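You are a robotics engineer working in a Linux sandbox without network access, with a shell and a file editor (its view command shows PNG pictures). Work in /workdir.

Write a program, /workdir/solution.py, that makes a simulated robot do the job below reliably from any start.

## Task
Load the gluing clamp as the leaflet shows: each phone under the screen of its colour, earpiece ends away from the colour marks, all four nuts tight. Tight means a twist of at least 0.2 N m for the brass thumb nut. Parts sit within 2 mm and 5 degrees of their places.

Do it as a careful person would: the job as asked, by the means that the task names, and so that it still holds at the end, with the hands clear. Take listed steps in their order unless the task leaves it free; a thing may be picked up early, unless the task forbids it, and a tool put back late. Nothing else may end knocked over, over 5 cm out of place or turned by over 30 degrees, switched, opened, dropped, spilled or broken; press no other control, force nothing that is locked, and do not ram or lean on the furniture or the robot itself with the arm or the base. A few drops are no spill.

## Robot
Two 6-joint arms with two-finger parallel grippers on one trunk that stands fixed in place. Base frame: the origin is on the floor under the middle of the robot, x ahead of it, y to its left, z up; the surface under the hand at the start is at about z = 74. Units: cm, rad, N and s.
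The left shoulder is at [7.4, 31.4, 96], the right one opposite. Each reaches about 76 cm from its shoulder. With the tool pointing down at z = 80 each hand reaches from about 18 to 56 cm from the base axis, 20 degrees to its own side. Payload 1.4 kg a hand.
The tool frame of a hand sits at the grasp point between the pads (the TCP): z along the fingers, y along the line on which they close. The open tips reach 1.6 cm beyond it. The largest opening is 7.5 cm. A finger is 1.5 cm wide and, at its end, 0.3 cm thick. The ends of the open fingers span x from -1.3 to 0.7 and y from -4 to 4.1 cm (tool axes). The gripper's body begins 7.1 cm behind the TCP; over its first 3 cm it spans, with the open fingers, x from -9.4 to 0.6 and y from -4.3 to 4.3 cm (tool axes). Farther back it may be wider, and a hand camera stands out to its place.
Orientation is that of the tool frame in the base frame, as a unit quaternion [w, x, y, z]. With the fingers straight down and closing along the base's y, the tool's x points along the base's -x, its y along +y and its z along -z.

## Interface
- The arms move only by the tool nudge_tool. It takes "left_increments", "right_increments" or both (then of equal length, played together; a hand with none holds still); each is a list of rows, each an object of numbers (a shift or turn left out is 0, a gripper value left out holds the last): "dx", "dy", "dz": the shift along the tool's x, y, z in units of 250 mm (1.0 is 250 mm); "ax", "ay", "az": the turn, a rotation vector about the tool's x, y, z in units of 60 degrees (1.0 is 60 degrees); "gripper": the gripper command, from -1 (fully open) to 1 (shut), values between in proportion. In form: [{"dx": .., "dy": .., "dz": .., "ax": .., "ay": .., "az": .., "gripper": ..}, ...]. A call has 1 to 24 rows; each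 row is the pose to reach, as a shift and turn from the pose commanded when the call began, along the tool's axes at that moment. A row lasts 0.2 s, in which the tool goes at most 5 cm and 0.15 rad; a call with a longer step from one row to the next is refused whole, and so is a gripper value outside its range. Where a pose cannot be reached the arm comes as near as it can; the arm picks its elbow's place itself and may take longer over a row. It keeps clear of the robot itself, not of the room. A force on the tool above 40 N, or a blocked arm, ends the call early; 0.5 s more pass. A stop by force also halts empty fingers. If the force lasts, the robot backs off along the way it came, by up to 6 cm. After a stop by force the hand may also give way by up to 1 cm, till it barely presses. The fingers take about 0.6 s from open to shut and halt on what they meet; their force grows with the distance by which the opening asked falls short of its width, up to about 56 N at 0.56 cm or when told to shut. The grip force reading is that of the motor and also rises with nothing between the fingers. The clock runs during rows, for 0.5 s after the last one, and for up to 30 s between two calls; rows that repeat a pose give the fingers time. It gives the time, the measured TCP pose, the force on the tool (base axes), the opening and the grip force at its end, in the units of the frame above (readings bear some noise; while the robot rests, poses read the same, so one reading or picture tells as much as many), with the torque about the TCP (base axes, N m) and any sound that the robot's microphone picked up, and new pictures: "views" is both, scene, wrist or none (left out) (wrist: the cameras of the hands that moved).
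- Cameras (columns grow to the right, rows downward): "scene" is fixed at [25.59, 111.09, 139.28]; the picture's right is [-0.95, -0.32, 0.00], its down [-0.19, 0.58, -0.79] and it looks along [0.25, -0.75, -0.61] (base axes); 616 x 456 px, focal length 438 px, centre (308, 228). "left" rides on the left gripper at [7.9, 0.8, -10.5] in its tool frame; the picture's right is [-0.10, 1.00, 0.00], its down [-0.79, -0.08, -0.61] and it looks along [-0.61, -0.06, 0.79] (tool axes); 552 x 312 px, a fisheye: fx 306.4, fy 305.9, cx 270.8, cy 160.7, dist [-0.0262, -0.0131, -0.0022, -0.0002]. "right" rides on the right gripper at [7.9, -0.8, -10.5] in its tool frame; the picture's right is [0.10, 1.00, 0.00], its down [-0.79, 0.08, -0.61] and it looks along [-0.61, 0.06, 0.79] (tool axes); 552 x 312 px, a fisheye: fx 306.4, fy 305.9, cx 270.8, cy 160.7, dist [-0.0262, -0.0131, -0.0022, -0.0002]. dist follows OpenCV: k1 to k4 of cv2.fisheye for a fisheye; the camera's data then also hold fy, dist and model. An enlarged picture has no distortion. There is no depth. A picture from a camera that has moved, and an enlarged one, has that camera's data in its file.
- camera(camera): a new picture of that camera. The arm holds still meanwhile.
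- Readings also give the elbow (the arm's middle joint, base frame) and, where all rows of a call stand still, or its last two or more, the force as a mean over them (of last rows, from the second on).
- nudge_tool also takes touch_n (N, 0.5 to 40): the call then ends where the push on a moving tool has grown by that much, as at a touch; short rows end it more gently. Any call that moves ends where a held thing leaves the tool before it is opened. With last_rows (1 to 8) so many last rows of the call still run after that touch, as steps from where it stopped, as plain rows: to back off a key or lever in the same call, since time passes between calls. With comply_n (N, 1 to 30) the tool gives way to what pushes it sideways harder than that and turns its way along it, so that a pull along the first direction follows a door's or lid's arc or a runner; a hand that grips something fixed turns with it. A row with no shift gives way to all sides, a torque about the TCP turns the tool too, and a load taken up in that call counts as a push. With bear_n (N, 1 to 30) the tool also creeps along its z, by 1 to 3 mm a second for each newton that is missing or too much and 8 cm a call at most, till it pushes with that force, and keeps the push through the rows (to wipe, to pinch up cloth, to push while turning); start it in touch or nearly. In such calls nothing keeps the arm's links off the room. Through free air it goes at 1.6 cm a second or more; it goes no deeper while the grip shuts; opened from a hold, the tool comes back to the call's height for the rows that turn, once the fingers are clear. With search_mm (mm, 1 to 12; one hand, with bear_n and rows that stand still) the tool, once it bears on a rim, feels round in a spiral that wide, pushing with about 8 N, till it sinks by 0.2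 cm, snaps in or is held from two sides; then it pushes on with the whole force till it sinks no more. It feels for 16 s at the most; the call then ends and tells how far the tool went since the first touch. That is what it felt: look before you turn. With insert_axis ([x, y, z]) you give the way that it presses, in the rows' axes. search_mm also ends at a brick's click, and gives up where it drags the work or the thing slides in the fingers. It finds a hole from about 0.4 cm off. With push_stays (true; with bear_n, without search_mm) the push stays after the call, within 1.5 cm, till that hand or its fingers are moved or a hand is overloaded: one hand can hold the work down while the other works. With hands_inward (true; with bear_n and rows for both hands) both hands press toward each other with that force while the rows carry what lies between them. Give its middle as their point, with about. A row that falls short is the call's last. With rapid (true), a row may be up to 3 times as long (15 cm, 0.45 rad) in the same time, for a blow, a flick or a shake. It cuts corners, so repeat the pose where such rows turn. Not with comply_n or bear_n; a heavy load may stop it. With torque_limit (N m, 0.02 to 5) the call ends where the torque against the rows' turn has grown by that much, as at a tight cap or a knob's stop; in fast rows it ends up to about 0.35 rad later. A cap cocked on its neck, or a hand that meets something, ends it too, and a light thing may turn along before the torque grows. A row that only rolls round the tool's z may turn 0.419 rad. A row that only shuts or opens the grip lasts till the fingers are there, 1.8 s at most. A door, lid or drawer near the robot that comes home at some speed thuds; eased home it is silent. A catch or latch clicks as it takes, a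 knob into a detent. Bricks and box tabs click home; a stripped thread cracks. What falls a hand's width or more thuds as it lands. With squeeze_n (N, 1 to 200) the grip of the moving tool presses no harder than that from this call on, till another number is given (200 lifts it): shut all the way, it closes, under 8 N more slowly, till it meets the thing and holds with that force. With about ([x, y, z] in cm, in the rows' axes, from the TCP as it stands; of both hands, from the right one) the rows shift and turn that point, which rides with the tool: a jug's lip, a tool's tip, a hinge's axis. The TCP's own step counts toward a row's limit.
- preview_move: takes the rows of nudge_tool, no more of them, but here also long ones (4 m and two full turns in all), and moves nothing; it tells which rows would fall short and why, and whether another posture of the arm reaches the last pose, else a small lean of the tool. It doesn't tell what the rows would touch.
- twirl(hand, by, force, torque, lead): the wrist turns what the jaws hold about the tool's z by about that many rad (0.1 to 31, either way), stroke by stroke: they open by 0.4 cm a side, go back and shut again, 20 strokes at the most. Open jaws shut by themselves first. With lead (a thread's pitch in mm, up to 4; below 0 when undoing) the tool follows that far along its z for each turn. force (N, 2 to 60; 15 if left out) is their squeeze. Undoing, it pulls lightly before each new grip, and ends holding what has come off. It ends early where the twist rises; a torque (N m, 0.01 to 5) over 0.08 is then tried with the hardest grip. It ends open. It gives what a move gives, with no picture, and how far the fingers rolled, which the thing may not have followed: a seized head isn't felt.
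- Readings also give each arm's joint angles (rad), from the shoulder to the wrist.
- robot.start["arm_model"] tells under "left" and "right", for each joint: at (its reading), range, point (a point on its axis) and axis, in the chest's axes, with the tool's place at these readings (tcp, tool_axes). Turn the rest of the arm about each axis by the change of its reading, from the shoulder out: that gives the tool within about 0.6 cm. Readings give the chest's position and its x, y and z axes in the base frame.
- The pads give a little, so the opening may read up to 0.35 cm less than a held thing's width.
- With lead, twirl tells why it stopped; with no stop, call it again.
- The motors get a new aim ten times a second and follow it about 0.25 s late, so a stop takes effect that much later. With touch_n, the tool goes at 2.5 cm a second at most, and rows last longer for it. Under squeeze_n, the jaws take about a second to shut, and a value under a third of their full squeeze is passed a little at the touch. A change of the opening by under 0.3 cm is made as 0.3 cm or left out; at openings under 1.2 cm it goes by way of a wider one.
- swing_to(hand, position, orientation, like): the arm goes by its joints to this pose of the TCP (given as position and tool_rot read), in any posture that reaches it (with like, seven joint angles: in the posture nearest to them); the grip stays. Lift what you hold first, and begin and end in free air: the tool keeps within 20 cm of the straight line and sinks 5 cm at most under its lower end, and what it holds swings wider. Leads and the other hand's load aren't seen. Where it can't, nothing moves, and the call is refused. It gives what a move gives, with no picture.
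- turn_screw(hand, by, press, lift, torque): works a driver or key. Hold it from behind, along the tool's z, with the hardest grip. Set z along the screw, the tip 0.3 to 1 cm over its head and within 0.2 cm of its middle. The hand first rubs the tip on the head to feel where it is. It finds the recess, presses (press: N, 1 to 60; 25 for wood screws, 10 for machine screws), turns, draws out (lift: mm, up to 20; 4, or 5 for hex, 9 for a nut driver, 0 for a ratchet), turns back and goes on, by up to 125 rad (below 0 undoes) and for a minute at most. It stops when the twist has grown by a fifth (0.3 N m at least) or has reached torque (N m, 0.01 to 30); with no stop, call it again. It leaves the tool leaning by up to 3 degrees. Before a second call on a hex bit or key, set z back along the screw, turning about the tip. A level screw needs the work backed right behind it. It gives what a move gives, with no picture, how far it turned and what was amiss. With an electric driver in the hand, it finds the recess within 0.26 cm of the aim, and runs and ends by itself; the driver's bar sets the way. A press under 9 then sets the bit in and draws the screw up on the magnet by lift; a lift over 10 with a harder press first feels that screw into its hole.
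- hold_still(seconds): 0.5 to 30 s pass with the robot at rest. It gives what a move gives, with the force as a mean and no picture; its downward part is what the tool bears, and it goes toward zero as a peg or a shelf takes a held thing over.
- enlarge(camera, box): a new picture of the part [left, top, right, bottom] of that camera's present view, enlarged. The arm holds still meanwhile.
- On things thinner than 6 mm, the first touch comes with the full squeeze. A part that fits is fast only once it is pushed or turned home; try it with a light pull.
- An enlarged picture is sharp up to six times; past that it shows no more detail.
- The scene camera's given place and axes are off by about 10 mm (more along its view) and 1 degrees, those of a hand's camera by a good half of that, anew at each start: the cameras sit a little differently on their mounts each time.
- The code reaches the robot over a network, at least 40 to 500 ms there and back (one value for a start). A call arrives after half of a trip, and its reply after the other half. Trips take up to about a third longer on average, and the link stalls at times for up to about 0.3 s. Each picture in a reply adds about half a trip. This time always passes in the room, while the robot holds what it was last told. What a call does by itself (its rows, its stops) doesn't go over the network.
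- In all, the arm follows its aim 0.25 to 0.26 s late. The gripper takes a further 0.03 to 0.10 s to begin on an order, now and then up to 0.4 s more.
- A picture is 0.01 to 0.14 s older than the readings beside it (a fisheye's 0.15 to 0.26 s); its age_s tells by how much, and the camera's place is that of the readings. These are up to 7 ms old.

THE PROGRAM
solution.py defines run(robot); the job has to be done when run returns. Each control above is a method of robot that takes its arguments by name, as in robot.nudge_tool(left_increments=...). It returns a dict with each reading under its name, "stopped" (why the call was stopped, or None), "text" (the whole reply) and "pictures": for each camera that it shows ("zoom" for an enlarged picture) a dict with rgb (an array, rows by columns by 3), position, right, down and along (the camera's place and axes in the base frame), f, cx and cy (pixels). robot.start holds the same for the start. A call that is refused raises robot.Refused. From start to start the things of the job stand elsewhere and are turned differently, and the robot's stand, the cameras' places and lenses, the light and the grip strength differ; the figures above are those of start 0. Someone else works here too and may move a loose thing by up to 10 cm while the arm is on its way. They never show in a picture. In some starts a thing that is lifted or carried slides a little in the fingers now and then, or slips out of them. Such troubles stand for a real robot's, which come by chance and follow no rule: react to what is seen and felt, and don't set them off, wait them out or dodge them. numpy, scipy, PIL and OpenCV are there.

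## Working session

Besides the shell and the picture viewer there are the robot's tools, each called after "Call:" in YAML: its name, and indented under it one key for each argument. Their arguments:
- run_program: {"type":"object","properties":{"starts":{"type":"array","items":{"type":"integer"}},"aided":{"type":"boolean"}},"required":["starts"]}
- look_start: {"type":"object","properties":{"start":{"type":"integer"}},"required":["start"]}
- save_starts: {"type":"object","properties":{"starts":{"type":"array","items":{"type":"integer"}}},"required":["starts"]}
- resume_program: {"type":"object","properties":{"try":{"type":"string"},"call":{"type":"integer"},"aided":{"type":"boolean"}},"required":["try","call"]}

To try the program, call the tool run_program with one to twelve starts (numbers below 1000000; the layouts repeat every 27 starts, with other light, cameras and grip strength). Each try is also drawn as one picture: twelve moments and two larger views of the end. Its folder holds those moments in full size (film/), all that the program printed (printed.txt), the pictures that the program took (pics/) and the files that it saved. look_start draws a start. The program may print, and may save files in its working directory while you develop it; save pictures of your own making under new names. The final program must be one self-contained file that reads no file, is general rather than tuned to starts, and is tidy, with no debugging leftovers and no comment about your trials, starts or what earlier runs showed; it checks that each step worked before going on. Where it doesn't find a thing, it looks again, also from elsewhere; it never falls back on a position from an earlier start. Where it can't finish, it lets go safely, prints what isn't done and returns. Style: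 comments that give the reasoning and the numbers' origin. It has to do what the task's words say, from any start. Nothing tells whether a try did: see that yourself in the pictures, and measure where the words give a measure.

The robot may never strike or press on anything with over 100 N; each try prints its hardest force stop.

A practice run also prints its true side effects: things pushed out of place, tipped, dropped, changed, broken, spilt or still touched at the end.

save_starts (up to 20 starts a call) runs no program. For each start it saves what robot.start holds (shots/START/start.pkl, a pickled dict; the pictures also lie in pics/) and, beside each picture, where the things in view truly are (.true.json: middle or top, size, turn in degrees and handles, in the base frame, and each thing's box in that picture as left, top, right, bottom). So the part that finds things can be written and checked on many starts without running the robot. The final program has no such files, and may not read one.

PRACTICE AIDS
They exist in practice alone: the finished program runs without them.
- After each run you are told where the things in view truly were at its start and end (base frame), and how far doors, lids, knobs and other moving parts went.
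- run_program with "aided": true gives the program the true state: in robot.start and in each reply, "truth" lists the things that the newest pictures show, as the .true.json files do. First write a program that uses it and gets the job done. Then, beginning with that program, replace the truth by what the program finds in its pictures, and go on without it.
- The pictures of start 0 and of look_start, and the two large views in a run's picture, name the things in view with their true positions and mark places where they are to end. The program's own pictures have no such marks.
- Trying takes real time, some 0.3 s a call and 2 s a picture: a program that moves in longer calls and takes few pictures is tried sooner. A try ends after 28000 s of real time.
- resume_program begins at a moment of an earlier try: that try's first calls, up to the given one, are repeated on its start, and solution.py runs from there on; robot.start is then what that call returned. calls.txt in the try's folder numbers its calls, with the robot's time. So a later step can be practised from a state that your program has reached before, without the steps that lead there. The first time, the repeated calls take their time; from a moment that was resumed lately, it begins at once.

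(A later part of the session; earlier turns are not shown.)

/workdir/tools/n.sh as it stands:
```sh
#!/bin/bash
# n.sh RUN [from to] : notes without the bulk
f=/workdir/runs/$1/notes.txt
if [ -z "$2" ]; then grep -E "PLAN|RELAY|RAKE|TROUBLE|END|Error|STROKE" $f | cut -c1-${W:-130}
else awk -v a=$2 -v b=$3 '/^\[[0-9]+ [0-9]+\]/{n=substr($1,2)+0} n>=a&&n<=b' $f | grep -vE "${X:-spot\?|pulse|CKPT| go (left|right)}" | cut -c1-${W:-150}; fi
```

```bash
cd /workdir && tools/n.sh 030_start19 | head -30; X="spot\?|pulse|CKPT|  bed|held|direct|free" W=130 tools/n.sh 030_start19 160 200 | head -60
```

```text
[46 164] PLAN gold phone [31.01 30.68 74.66] to [0.00 0.00 0.62] hold [-1.15  0.00  1.18] 0.00 roll 0.00
[48 167] PLAN gold phone [29.36 33.26 74.92] to [0.00 0.00 0.62] hold [-1.15  0.00  1.18] 0.00 roll 0.00
[57 180] TROUBLE the fingers did not get down beside the gold phone
[59 185] PLAN blue phone [39.81 54.33 74.87] to [ 0.00 -8.40  0.62] hold [-1.15  0.00  1.15] 16.00 roll 0.00
[96 241] PLAN gold phone [29.26 33.38 74.92] to [0.00 0.00 0.62] hold [-3.15  0.00  1.18] 0.00 roll 0.34
[106 258] TROUBLE the fingers did not get down beside the gold phone
[110 266] PLAN gold phone [29.26 33.41 74.93] to [0.00 0.00 0.62] hold [0.35 0.00 1.15] 16.00 roll 0.34
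[121 283] TROUBLE the fingers did not get down beside the gold phone
[125 291] PLAN gold phone [29.29 33.31 74.98] to [0.00 0.00 0.62] hold [0.85 0.00 1.18] 0.00 roll 0.34
[133 303] TROUBLE the fingers did not get down beside the gold phone
[137 311] PLAN gold phone [29.28 33.30 74.93] to [0.00 0.00 0.62] hold [-1.40  0.00  1.18] 8.00 roll 0.34
[148 328] TROUBLE the fingers did not get down beside the gold phone
[152 336] PLAN gold phone [29.30 33.34 74.95] to [0.00 0.00 0.62] hold [2.35 0.00 1.18] 0.00 roll 0.34
[166 369] TROUBLE the fingers did not get down beside the gold phone
[170 377] PLAN gold phone [29.24 33.39 74.85] to [0.00 0.00 0.62] hold [-3.65  0.00  1.18] 0.00 roll 0.34
[178 405] TROUBLE the fingers did not get down beside the gold phone
[182 413] PLAN white phone [31.28 39.79 74.52] to [0.00 8.40 0.62] hold [-1.40  0.00  1.18] 8.00 roll 0.34
[233 488] PLAN gold phone [29.28 33.28 74.97] to [0.00 0.00 0.62] hold [1.63 0.00 1.10] 23.00 roll 0.24
[269 544] PLAN gold phone [45.10  9.24 76.30] to [0.00 0.00 0.62] hold [-1.15  0.00  1.18] 0.00 roll 0.22
[274 551] PLAN white screen [ 30.03 -11.66  75.13] to [0.00 8.40 0.92] hold [-1.65  0.00  1.50] 0.00 roll 0.31
[317 621] RELAY right blue screen [ 29.80 -20.73  75.27] to [ 29.93 -11.39  75.35] -1.17 hold [-1.15  0.00  1.50] 0.00
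[336 656] PLAN blue screen [ 29.94 -11.37  75.39] to [ 0.00 -8.40  0.92] hold [-1.40  0.00  1.50] 8.00 roll 0.23
[390 738] RELAY right gold screen [ 29.60 -29.80  75.28] to [ 29.93 -11.39  75.35] -1.17 hold [-1.15  0.00  1.50] 0.00
[411 777] PLAN gold screen [ 29.88 -11.53  75.30] to [0.00 0.00 0.92] hold [-1.15  0.00  1.50] 0.00 roll 0.27
[486 886] PLAN pad [45.09 31.87 74.95] to [0.00 8.40 1.72] hold [ 1.15 -0.00  1.00] 0.00 roll 0.26
[525 946] PLAN pad [47.38 39.12 74.97] to [0.00 0.00 1.72] hold [-1.15  0.00  1.00] 0.00 roll 0.25
[567 1008] PLAN pad [51.51 53.83 74.93] to [ 0.00 -8.40  1.72] hold [-1.40  0.00  1.00] 8.00 roll 0.33
[612 1081] PLAN platen [ 46.49 -11.78  74.92] to [0.00 8.40 2.52] hold [-0.68  0.00  0.78] 34.00 roll 0.28
[683 1188] RELAY right platen [ 46.20 -21.01  74.65] to [ 29.93 -11.39  75.85] 178.83 hold [ 1.15 -0.00  1.00] 0.00
[704 1227] PLAN platen [ 30.12 -11.49  75.91] to [0.00 0.00 2.52] hold [ 1.15 -0.00  1.00] 0.00 roll 0.46
[160 364]   spot gold phone 0.97 0.75 0.90 687 [-0.05 -0.01  0.01  0.00  0.00 -0.00]
[162 366]   spot gold phone 0.97 0.72 0.90 686 [-0.02  0.02 -0.02  0.00  0.00  0.00]
[164 367]   spot gold phone 0.97 0.72 0.90 685 [-0.01  0.02 -0.03  0.00 -0.00  0.00]
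[166 369]   spot gold phone 0.97 0.72 0.90 682 [ 0.00  0.01 -0.06 -0.00  0.00 -0.00]
[166 369] before grip 180.00 [ 0.48  0.07  0.47  0.01 -0.00 -0.00]
[166 369] TROUBLE the fingers did not get down beside the gold phone
[168 374] go left [-0.13  0.26  2.04  0.81  1.56 -0.08] miss [ 0.19  0.12 -0.18  0.24  0.02  0.12] [ 0.00 -0.09  0.02]
[169 377] go left [0.45 0.82 1.10 1.18 1.54 0.02] miss [-0.19  0.14 -0.02 -0.14 -0.13 -0.52] [ 0.11  0.10 -0.10]
[170 377] INSPECT blue phone 1.00 0.97 0.78 179 [-0.05 -0.06 -0.00  0.00  0.02 -0.03]
[170 377] PLAN gold phone [29.24 33.39 74.85] to [0.00 0.00 0.62] hold [-3.65  0.00  1.18] 0.00 roll 0.34
[171 396] go left [-0.17  0.14  2.44  0.52  1.55 -0.12] miss [-0.17  0.62  0.13 -0.54  0.32 -0.07] [-0.06  0.14 -0.25]
[172 396]   spot gold phone 0.95 0.95 1.00 293 [ 0.10  0.03  0.15  0.01 -0.00  0.00]
[173 400] hop [ 0.09  0.04 -0.01  0.16 -0.12  0.09] [-0.06 -0.08 -0.01] [ 0.01 -0.26 -0.29  0.08 -0.03 -0.20] [0.44 1.39 0.95 0.75
[174 400]   spot gold phone 0.94 0.92 1.00 675 [-0.01 -0.04  0.01 -0.01 -0.00 -0.00]
[177 405] lower 1.99 7.12 [-1.33 -0.01 -1.45 -0.00  0.08 -0.00] [-2.0, -2.4, 10.1]
[178 405]   spot gold phone 0.90 0.88 1.00 652 [-0.04 -0.11 -0.04  0.00  0.00 -0.00]
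[178 405] before grip 180.00 [ 0.47  0.21  0.45  0.02 -0.02  0.00]
[178 405] TROUBLE the fingers did not get down beside the gold phone
[180 410] go left [-0.16  0.03  2.30  0.75  1.56 -0.10] miss [ 0.17 -0.18 -0.24  0.26  0.12  0.20] [ 0.08 -0.03  0.15]
[181 413] go left [0.45 0.82 1.10 1.18 1.54 0.02] miss [ 0.14 -0.28  0.20 -0.07  0.01 -0.07] [-0.06 -0.07  0.12]
[182 413] INSPECT blue phone 1.00 0.97 0.78 181 [-0.05 -0.06 -0.00  0.00  0.02 -0.06]
[182 413] PLAN white phone [31.28 39.79 74.52] to [0.00 8.40 0.62] hold [-1.40  0.00  1.18] 8.00 roll 0.34
[183 420] go left [-0.40  0.22  2.35  0.41  1.50 -0.35] miss [-0.14  0.09 -0.20  0.28  0.06 -0.46] [-0.03  0.11  0.03]
[184 420]   spot white phone 0.94 0.95 1.00 455 [-0.02  0.07  0.47 -0.01 -0.00 -0.00]
[185 424] hop [-0.38 -0.00 -0.26  0.23 -0.30 -0.52] [0.06 0.16 0.07] [ 0.17 -0.17 -0.16 -0.15  0.12  0.05] [0.38 1.39 1.01 0.78 0.
[186 424]   spot white phone 0.94 0.95 0.99 678 [-0.03  0.00  0.06 -0.00 -0.00 -0.00]
[189 429] lower 1.70 5.18 [-1.25 -0.42 -1.74 -0.02  0.07 -0.00] [-1.5, -1.4, 0.5]
[190 429]   spot white phone 0.93 0.88 0.98 692 [ 0.02 -0.05  0.04  0.00  0.00 -0.00]
[190 429] before grip 172.00 [ 0.00  0.16  0.03 -0.00  0.00 -0.00]
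[192 432] gripped 5.54 16.60 [ 0.03  0.17  0.06 -0.00  0.00 -0.00]
[193 434] go left [-0.39  0.29  2.32  0.36  1.49 -0.35] miss [ 0.08  0.40 -0.18 -0.07  0.02  0.09] [ 0.05 -0.02 -0.11]
[194 434] carry at 78.48 78.48
[196 442] go left [0.26 0.70 1.60 0.67 1.57 0.30] miss [ 0.04 -0.32  0.63 -0.33  0.01  0.03] [-0.17  0.03 -0.02]
[197 442] miss [-0.18 -0.10  2.26 -0.02 -0.22 -0.01]
[198 446] hop [ 0.09  0.14  0.01  0.22  0.27 -0.06] [-0.13  0.06 -0.10] [ 0.13 -0.33 -0.33 -0.24 -0.02  0.08] [0.39 1.40 1.05 0.82
```

```bash
cd /workdir; wc -l src/*.py; cat src/60_bench.py
```

```text
   158 src/10_geom.py
   229 src/20_shapes.py
   255 src/30_vision.py
    60 src/40_kin.py
   352 src/50_arm.py
   395 src/60_bench.py
   454 src/70_hands.py
   175 src/80_nuts.py
   321 src/90_job.py
  2399 total


# ---------------------------------------------------------------- the bench

# Spreads of a guess, as `fit` takes them.
LOOSE = (2.0, 2.0, 0.08, 0.1)  # at an unknown height
LYING = (1.0, 0.3, 0.03, 0.1)  # on the mat, or where it was last seen
LEVEL = (0.5, 0.01, 0.002, 0.05)  # flat on a known support
VIEW_BEND = 0.45  # with less of a bend at the elbow, the readings of the hand's pitch are off by degrees


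class Thing:
    def __init__(self, shape, T):
        self.shape, self.T = shape, T
        self.seat = None  # its pose in the bed's frame, once it is in place
        self.held = None  # its pose in the tool frame, while a hand has it
        self.followed = False  # whether it has had a look of its own
        self.doubts = 0  # how often it has been checked and found out of place
        self.turned = 0.0  # how far it has been screwed on, in rad

    def covers(self, points, margin=0.0):
        return (np.abs(apply(inv(self.T), points)[..., :2]) < self.shape.half + margin).all(-1)

    def overlaps(self, other):
        return self.covers(other.T[:3, 3], 0.5) or other.covers(self.T[:3, 3], 0.5)


class LoadedBed:
    """The bed and the parts in place on it, to be fitted as one shape."""

    half, patches = BED.half, BED.patches

    def __init__(self, things):
        self.parts = [(t.shape, t.seat) for t in things if t.seat is not None]
        self.outlined = [(BED, np.eye(4))]
        # The bed's own edges are the most exact, but the platens and the bars leave too few of them in view.
        if sum(shape is PLATEN for shape, _ in self.parts) == COUNT[PLATEN]:
            self.outlined += [(shape, seat) for shape, seat in self.parts if shape in (PLATEN, BAR)]

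    def edge_points(self, eye, step, blur):
        found = []
        for shape, T in self.outlined:
            points, along, out, tint = shape.edge_points(apply(inv(T), eye), step, blur)
            points, keep = apply(T, points), np.ones(len(points), bool)
            for other, seat in self.parts:
                if seat is not T:
                    back = inv(seat)
                    keep[keep] = ~other.solids[0].hides(apply(back, eye), apply(back, points[keep]), 0.06, 0.99)
            found.append((points[keep], along[keep] @ T[:3, :3].T, out[keep] @ T[:3, :3].T, tint[keep]))
        return map(np.concatenate, zip(*found))


class Obstacles:
    """What a hand could run into: things, and points on them and on whatever else stands about."""

    def __init__(self, things, others, level):
        self.things, self.level = things, level
        self.points = np.vstack([apply(t.T, t.shape.skin) for t in things] + others)

    def room(self, T, opening):
        """The least distance of the hand from them, but for those that the fingertips may stand on."""
        near, tips = self.points[norm(self.points[:, :2] - T[:2, 3]) < 20], apply(T, fingertips(opening))
        points, above = apply(inv(T), near), near[:, 2] > apply(T, TIP)[2] + 0.3
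        fingers = min(body.clearance(points[above]).min(initial=9) for body in finger_bodies(opening))
        # A fingertip is thin enough to pass between the points of a face.
        if fingers < 0.75 and any((t.covers(tips, -0.15) & (apply(inv(t.T), tips)[:, 2] < -0.45)).any()
                                  for t in self.things):
            return -1
        lowest = min(apply(T, body.vertices)[:, 2].min() for body in (CAMERA_BODY, finger_bodies(opening)[-1]))
        return min(fingers, CAMERA_BODY.clearance(points).min(initial=9), lowest - self.level - 0.4)


def like(shape, T, other):
    """Of the poses in which a shape looks the same as at T, the one with the nearest heading to the other."""
    angle = heading(inv(T) @ other)
    return T @ turn(z=angle - wrap(angle, shape.period) if shape.period else angle)


def from_afar(shape):
    """A shape with the symmetry that this one seems to have: a screen's ends are much alike."""
    return PLATEN if shape.kind == 'screen' else shape


class Bench:
    """Knows where the things are, in one world frame to which both arms are calibrated."""

    # Views over each arm's half of the table, as `Arm.polar` takes them, and others for a second look.
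    SWEEP = [(-40, 24, 94, 25, -8), (-40, 39, 93, 20, 0), (0, 38, 92, -15, 0),
             (0, 22, 94, 0, -8), (40, 27, 94, -25, -8), (35, 40, 92, -25, 0)]
    SECOND_SWEEP = [(-55, 34, 95, 0, 0), (-45, 44, 90, 10, 10), (-25, 45, 90, 0, 10), (-20, 30, 92, -40, -5),
                    (-15, 26, 90, 70, 0), (20, 30, 92, 45, -5), (20, 45, 90, 0, 10), (50, 42, 92, 10, 0)]

    def __init__(self, robot):
        self.robot = robot
        self.left, self.right = self.arms = Arm(robot, 'left'), Arm(robot, 'right')
        self.level = 74.0  # the table's height as the task gives it; the calibration refines it
        self.bed, self.things = None, []
        self.anchor = None  # the bed's pose as the last good view of it had it, made level
        self.stands = []  # those that the screens have been taken off
        self.random = np.random.default_rng(0)

    def park(self, arm):
        rest = arm.polar(-40, 26, self.level + 21)
        if norm(arm.T[:3, 3] - rest[:3, 3]) > 5:
            arm.go(*self.route(arm, rest))

    def travel(self, arm, goal, **options):
        """Takes an empty hand to the goal over everything; the other arm makes way first."""
        self.park(self.arms[arm is self.left])
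        arm.go(*self.route(arm, goal), **options)

    def route(self, arm, goal):
        """A nut on a stud's tip reaches 8.3 cm over the table, and the fingertips 1.8 below the TCP."""
        ends, z = (arm.T, goal), self.level + 11.5
        if norm((goal - arm.T)[:2, 3]) < 2 and norm(gap(*ends)[3:]) < 0.15:
            return [goal]
        return [arm.within_reach(shift(z=z - T[2, 3]) @ T) for T in ends if T[2, 3] < z - 1] + [goal]

    def tour(self, arm, goals):
        pictures = []
        for goal in goals:
            try:
                self.travel(arm, arm.within_reach(goal, VIEW_BEND), opening=7.5)
                pictures.append(arm.look())
            except Trouble as trouble:
                print('A view is left out:', trouble)
        return pictures

    def circle_round(self, arm, point):
        """Views that turn each joint differently, so that their errors can be told apart."""
        return self.tour(arm, [arm.view(point, distance, arm.bearing(point) + yaw * DEG, tilt * DEG)
                               for distance, yaw, tilt in ((23, -55, 0), (27, -20, 25), (21, 0, 0), (23, 55, 0))])

    def detect(self, picture, shapes, fallen=False, trust=LYING):
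        """The things of these shapes that the picture shows; of two in one place the likelier counts."""
        x, y, _ = picture.ground((270, 110), self.level)
        found, trust = [], LOOSE if fallen else trust
        for shape in shapes:
            for height in self.level + shape.top + np.array((-0.5, 1.3, 3.2) if fallen else (0,)):
                for T in picture.candidates(shape, shift(x, y, height), 28, COUNT.get(shape, 1) + 2):
                    seen = picture.sight(shape, T, 0.6, trust)
                    if seen.colour > (0.35 if fallen and shape is NUT else 0.6):
                        seen = self.other_ways(picture, shape, seen, trust, leaning=fallen)
                    if seen.merit > 0.76 and seen.share > 0.55 and seen.cover > 0.55 and seen.count > 20:
                        found.append((Thing(shape, seen.T), seen))
        kept = []
        for thing, seen in sorted(found, key=lambda f: -f[1].merit):
            if thing.shape is BED or not any(other.shape is not BED and thing.overlaps(other) for other, _ in kept):
                kept.append((thing, seen))
        return kept

    @staticmethod
    def other_ways(picture, shape, seen, trust, others=(), leaning=False):
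        """The templates tell neither a screen's ends apart, nor how a thing leans."""
        if shape.kind == 'screen' and picture.right_way_round(shape, seen.T, others) < -0.15:
            seen = picture.sight(shape, seen.T @ turn(z=np.pi), 0.4, trust, others)
        tries = [seen]
        if shape is NUT and seen.share < 0.93:
            middle = seen.T[:3, 3] - (0, 0, 0.3)
            tries += [picture.sight(NUT, pose(middle, rot((*axis, 0))), 0.5, (1.0, 0.3, 0.3, 0.05), others)
                      for axis in np.vstack([circle(0.75, 8), [(0, 0)]])]
            wheels = [picture.sight(NUT, flat(*middle, yaw) @ ON_RIM, 0.6, (1.0, 1.0, 0.08, 0.2), others)
                      for yaw in np.arange(16) * np.pi / 8 if leaning]
            # Of so many guesses, one fits three quarters of its edges to any patch of the yellow floor.
            tries += [wheel for wheel in wheels if wheel.share > 0.8]
        elif leaning and seen.share < 0.8:
            tries += [picture.sight(shape, seen.T @ turn(*axis), 0.6, (1.0, 1.0, 0.2, 0.1), others)
                      for axis in circle(0.25, 4)]
        return max(tries, key=lambda s: s.share - 0.05 * slope(s.T))

    def calibrate(self, sightings):
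        """Finds the arms' errors under which all views agree on where each landmark lies flat."""
        shapes = list(dict.fromkeys(shape for _, shape, _ in sightings))
        first = {shape: seen.T for _, shape, seen in sorted(sightings, key=lambda s: s[2].merit)}
        # What the error model leaves over is about 0.1 cm and 0.003 rad.
        floor = np.diag([0.1] * 3 + [0.003] * 3) ** 2
        terms = [(self.arms.index(p.arm), p.q, shapes.index(shape),
                  inv(p.arm.true(p.q)) @ like(from_afar(shape), seen.T, first[shape]),
                  np.linalg.inv(np.linalg.cholesky(4 * seen.spread + floor))) for p, shape, seen in sightings]
        spreads = np.tile([0.04] * 6 + [0.012] * 3 + [0.008] * 3 + [0.25] * 3, 2)

        def misses(x):
            errors, places = x[:30].reshape(2, 15), x[31:].reshape(-1, 3)
            marks = [flat(u, v, x[30] + shape.top, yaw) for shape, (u, v, yaw) in zip(shapes, places)]
            out = np.array([W @ gap(marks[k], self.arms[i].true(q, errors[i]) @ T) for i, q, k, T, W in terms])
            # A landmark that was mistaken or moved must not pull the rest.
            out /= (1 + (out ** 2).sum(1, keepdims=True) / 12) ** 0.4
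            return np.r_[out.ravel(), x[:30] / spreads, (x[30] - 74.0) / 0.3]
        start = np.r_[self.left.errors, self.right.errors, self.level,
                      np.ravel([(*first[shape][:2, 3], heading(first[shape])) for shape in shapes])]
        x = least_squares(misses, start, x_scale='jac', max_nfev=30, ftol=1e-4).x
        self.left.errors, self.right.errors, self.level = x[:15], x[15:30], x[30]
        note('calibrated', x[30], '\n', x[:12] / DEG, x[12:15], '\n', x[15:27] / DEG, x[27:30], '\n', norm(misses(x)[:-31].reshape(-1, 6)))  # dev
        return {shape: flat(u, v, x[30] + shape.top, yaw) for shape, (u, v, yaw) in zip(shapes, x[31:].reshape(-1, 3))}

    def landmarks(self, pictures):
        """Sightings of the things that there is only one of."""
        shapes = [BED, *PHONE.values(), *SCREEN.values()]
        return [(picture, thing.shape, seen) for picture in pictures
                for thing, seen in self.detect(picture.arm.locate(picture), shapes, trust=LOOSE)
                if seen.share > 0.7 and seen.merit > 0.82]

    def survey(self):
        pictures, sightings = [], []
        for arm in (self.right, self.left):
            taken = self.tour(arm, [arm.polar(*view) for view in self.SWEEP])
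            arm.settle_in(taken)
            found = self.landmarks(taken)
            if len(found) < 3 or not any(shape is BED for _, shape, _ in sightings + found) and arm is self.left:
                more = self.tour(arm, [arm.polar(*view) for view in self.SECOND_SWEEP])
                taken, found = taken + more, found + self.landmarks(more)
            # The left arm loads the bed, so it is calibrated there; the right one at the screens.
            near = [seen.T[:3, 3] for _, shape, seen in found if shape.kind == ('bed', 'screen')[arm is self.right]]
            more = self.circle_round(arm, np.median(near, axis=0)) if near else []
            pictures, sightings = pictures + taken + more, sightings + found + self.landmarks(more)
        if not any(shape is BED for _, shape, _ in sightings):
            raise Trouble('the clamp bed was not found')
        self.anchor = self.calibrate(sightings)[BED]
        self.bed = Thing(BED, self.anchor)
        clues = self.clues(pictures, COUNT)
        self.take_stock(clues)
        for arm in (self.left, self.right):
            if self.missing(COUNT):
                clues += self.clues(self.tour(arm, [arm.polar(*view) for view in self.SECOND_SWEEP]), COUNT)
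                self.take_stock(clues)

    def missing(self, shapes):
        """The shapes of which too few are known, and those that they could be taken for."""
        kinds = {shape.kind for shape in shapes if sum(t.shape is shape for t in self.things) < COUNT[shape]}
        return [shape for shape in COUNT if shape.kind in kinds]

    def mistaken(self, picture, thing, seen):
        """Whether a known part of much the same size explains the picture in this place as well."""
        return any(picture.sight(t.shape, t.T, 0.4, LYING).merit > seen.merit - 0.03 for t in self.things
                   if t.shape.kind != thing.shape.kind and {t.shape, thing.shape}.isdisjoint((BAR, NUT))
                   and t.overlaps(thing))

    def clues(self, pictures, shapes, fallen=False):
        """Sightings of loose things. One that has fallen may lie beside the mat, on another or on the bed."""
        found = []
        for picture in pictures:
            for thing, seen in self.detect(picture.arm.locate(picture), shapes, fallen):
                u, v, _ = apply(inv(self.bed.T), thing.T[:3, 3])
                # Behind the bed stands the leaflet, with drawings of all the parts.
                if (u < 12 or abs(v) > 24) and -0.8 < thing.T[2, 3] - self.level - thing.shape.thick < 7.5:
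                    found += [(thing, seen)] * (not self.mistaken(picture, thing, seen))
        return found

    def enter(self, clues):
        """Enters what two sightings agree on, in place of what they contradict; returns what was seen once."""
        groups = {}
        for thing, seen in sorted(clues, key=lambda c: np.trace(c[1].spread[:3, :3]) / (c[1].merit - 0.7) ** 2):
            same = [t for t in groups if t.shape is thing.shape and norm((t.T - thing.T)[:3, 3]) < 1.3
                    and (t.shape is NUT or abs(wrap(heading(t.T) - heading(thing.T), np.pi)) < 0.3)]
            groups.setdefault((same + [thing])[0], []).append((seen.merit - 0.7) * seen.cover)
        ranked = sorted(groups, key=lambda t: -sum(groups[t]))
        stock = [thing for thing in self.things if thing.seat is not None]

        def fits(thing):
            # A thing may lie on another, but not in it, nor on one of its own kind.
            return sum(t.shape is thing.shape for t in stock) < COUNT[thing.shape] and not any(
                thing.overlaps(t) and (t.shape.kind == thing.shape.kind or abs((t.T - thing.T)[2, 3]) < 0.25)
                for t in stock)
        for thing in [t for t in ranked if len(groups[t]) > 1] + self.things:
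            if fits(thing):
                stock.append(thing)
        self.things = stock
        note('stock', *['\n  %s %s %.0f t%.0f n%d v%.2f' % (t.shape.name, t.T[:3, 3], heading(t.T) / DEG, slope(t.T) / DEG, len(groups[t]), sum(groups[t])) + ' -' * (t not in stock) for t in ranked])  # dev
        return [thing for thing in ranked if fits(thing) and not thing.followed]

    def take_stock(self, clues, fallen=False):
        """Enters the clues; a missing thing that was seen only once gets a look of its own."""
        for _ in range(5):
            leads = self.enter(clues)
            if not leads:
                break
            leads[0].followed = True
            pictures = self.tour(*self.view_of(leads[0].T[:3, 3], 22, self.random.choice((-25, 25))))
            clues += self.clues(pictures, self.missing([leads[0].shape]), fallen)

    def nearer(self, point):
        return min(self.arms, key=lambda arm: norm((point - arm.chain.base)[:2]))

    def view_of(self, point, distance, yaw):
        """The nearer arm, and a view of the point from that many degrees off its bearing."""
        arm = self.nearer(point)
        # Tilting the hand brings the camera nearer to a far point, and tilting it back to a near one.
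        tilts = np.arange(0, 0.6, 0.1) * np.sign(norm((point - arm.chain.base)[:2]) - 36)
        views = [arm.view(point, distance, arm.bearing(point) + yaw * DEG, tilt) for tilt in tilts]
        views = [lifted(T, max(0, self.level + 10.5 - T[2, 3])) for T in views]
        return arm, [next((T for T in views if arm.reaches(T, VIEW_BEND)), views[-1])]

    def search(self, shapes, near=None):
        """Looks for missing things: round the place where one was last, else over the whole table."""
        if near is None:
            # Each time from other places, since glare may whiten a thing from one side.
            tours = [(arm, [arm.polar(*view + self.random.uniform(-1, 1, 5) * (8, 2, 2, 20, 5))])
                     for sweep in (self.SECOND_SWEEP, self.SWEEP) for arm in self.arms for view in sweep]
        else:
            tours = [self.view_of(near, *view) for view in ((27, 0), (29, 50), (29, -50), (21, 20))]
        clues = []
        for tour in tours:
            if self.missing(shapes):
                clues += self.clues(self.tour(*tour), self.missing(shapes), True)
                self.take_stock(clues, True)

    def lose(self, thing):
        """Looks for a thing on whatever lies under its last place, and failing that, round about."""
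        points = self.obstacles(thing).points
        under = points[thing.covers(points) & (points[:, 2] < thing.T[2, 3]), 2]
        thing.T = flat(*thing.T[:2, 3], under.max(initial=self.level + 0.4) + thing.shape.thick, heading(thing.T))
        thing.seat, near, agreed = None, thing.T[:3, 3], 0
        for yaw, radius in ((-20, 6), (20, 1.0)):
            for picture in self.tour(*self.view_of(thing.T[:3, 3], 21, yaw)):
                before, seen = thing.T, self.spot(picture, thing, radius, LOOSE)
                agreed += bool(seen and norm((thing.T - before)[:3, 3]) < radius
                               and not self.mistaken(picture, thing, seen))
        if agreed < 2:
            self.things = [t for t in self.things if t is not thing]
            self.search([thing.shape], near)

    def look_at(self, thing):
        """Refreshes a thing's place; it may have been moved by up to 10 cm."""
        if not any(self.spot(picture, thing, 13) for picture in self.tour(*self.view_of(thing.T[:3, 3], 21, 0))):
            self.lose(thing)
            raise Trouble(f'the {thing.shape.name} was not where it had been seen')

    def over(self, thing):
        """The bodies that may hide some of a thing."""
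        return [(t.shape.solids[0], t.T) for t in self.things if (t.T - thing.T)[2, 3] > 0.1]

    def spot(self, picture, thing, radius, trust=LYING):
        """Looks for a thing within the radius of its last place; takes and returns the nearest good match."""
        shape, others, found = thing.shape, self.over(thing), []
        rivals = [t for t in self.things if t is not thing and t.shape.kind == shape.kind]
        yaws = heading(thing.T) + np.arange(-3, 4) * 0.6 / norm(shape.half) if radius < 5 and shape.period else None
        guesses = picture.candidates(shape, shift(*thing.T[:3, 3]), radius, 3, others, yaws)
        tries = [(thing.T, 0.15), (thing.T, 0.5)] + [(like(from_afar(shape), T, thing.T), 0.5) for T in guesses]
        if shape is NUT and (picture.T - thing.T)[2, 3] < 4.5:
            # Seen edge on, a nut's knurl catches any fit that starts over 0.1 cm off.
            starts = [shift(*picture.T[:3, :2] @ d) @ thing.T for d in grid(-0.8, 0.8, -0.55, 0.55, 0.18)]
            tries.append((max((picture.sight(NUT, T, 0.2, trust) for T in starts), key=lambda s: s.share).T, 0.15))
        for T, reach in tries:
            if any(t.covers(T[:3, 3]) and (t.T - T)[2, 3] > -0.25 for t in rivals):
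                continue
            seen = picture.sight(shape, T, reach, trust, others)
            seen = self.other_ways(picture, shape, seen, trust, others, trust is LOOSE)
            note('  spot?', shape.name, seen.share, seen.colour, seen.cover, seen.count, gap(thing.T, seen.T))  # dev
            good = seen.merit > 0.66 or seen.share > 0.8 and seen.colour > 0.1
            if norm((seen.T - thing.T)[:3, 3]) < 0.7:
                # Glare or a flat view takes a face's colour, so in the expected place the edges count for more.
                good |= seen.share + seen.colour / 2 > 0.9 or seen.share > (0.7 if shape is NUT else 0.8)
            if good and seen.share > 0.55 and seen.cover > 0.35 and seen.count > 30:
                found.append(seen)
        seen = max(found, key=lambda s: s.share + s.colour / 2 - 0.01 * norm((s.T - thing.T)[:2, 3]), default=None)
        if seen:
            seen = picture.polish(shape, seen, trust, others)
            shown(picture, shape, seen)  # dev
            note('  spot', shape.name, seen.share, seen.colour, seen.cover, seen.count, gap(thing.T, like(shape, seen.T, thing.T)))  # dev
            thing.T = like(shape, seen.T, thing.T)
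        return seen

    def spot_bed(self, picture):
        """Refreshes the bed's pose, and with it those of the things in place on it."""
        shape, others = LoadedBed(self.things), [(t.shape.solids[0], t.T) for t in self.things if t.seat is None]
        trust = (0.5, 0.3, 0.015, 0.03)
        seen = picture.polish(shape, picture.sight(shape, self.bed.T, 0.5, trust, others), trust, others)
        if seen.share < 0.7:
            # A run of poor views may have led the pose astray, so the search starts afresh.
            tries = [self.anchor] + [self.anchor @ shift(u, v) for u, v in circle(0.6, 4)]
            tries += picture.candidates(BED, self.anchor, 12, 2, others, np.arange(-12, 13) * 0.03)
            # The hand's pitch is the least sure of the readings.
            tries += [picture.T @ turn(x=by) @ inv(picture.T) @ self.anchor for by in (-0.09, -0.045, 0.045, 0.09)]
            seen = max([seen] + [picture.sight(shape, T, 0.5, (1.0, 0.5, 0.02, 0.05), others) for T in tries],
                       key=lambda s: s.share - 0.5 * slope(s.T) - 0.02 * norm((s.T - self.anchor)[:3, 3]))
        note('  bed', seen.share, seen.count, gap(self.bed.T, seen.T), np.sqrt(np.diag(seen.spread))[:3], gap(self.anchor, seen.T))  # dev
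        shown(picture, BED, seen)  # dev
        if seen.share < 0.5 or seen.count < (35 if seen.share > 0.75 else 50):
            return False
        self.move_bed(seen.T)
        if seen.share > 0.7 and seen.count > 300:
            self.anchor = flat(*seen.T[:2, 3], self.anchor[2, 3], heading(seen.T))
        return True

    def move_bed(self, T):
        self.bed.T = T
        for thing in self.things:
            if thing.seat is not None:
                thing.T = T @ thing.seat

    def obstacles(self, but=None):
        # The robot itself, with the room that preview_move asks for: the trunk's front edge and the arms' columns.
        robot = [np.c_[np.full(84, 14.5), np.arange(-42, 42), np.full(84, 83.0)]]
        robot += [arm.chain.base + prism(circle(7), z, z + 2) for arm in self.arms for z in range(84, 104, 4)]
        return Obstacles([t for t in self.things + self.stands + [self.bed] if t is not but], robot, self.level)
```

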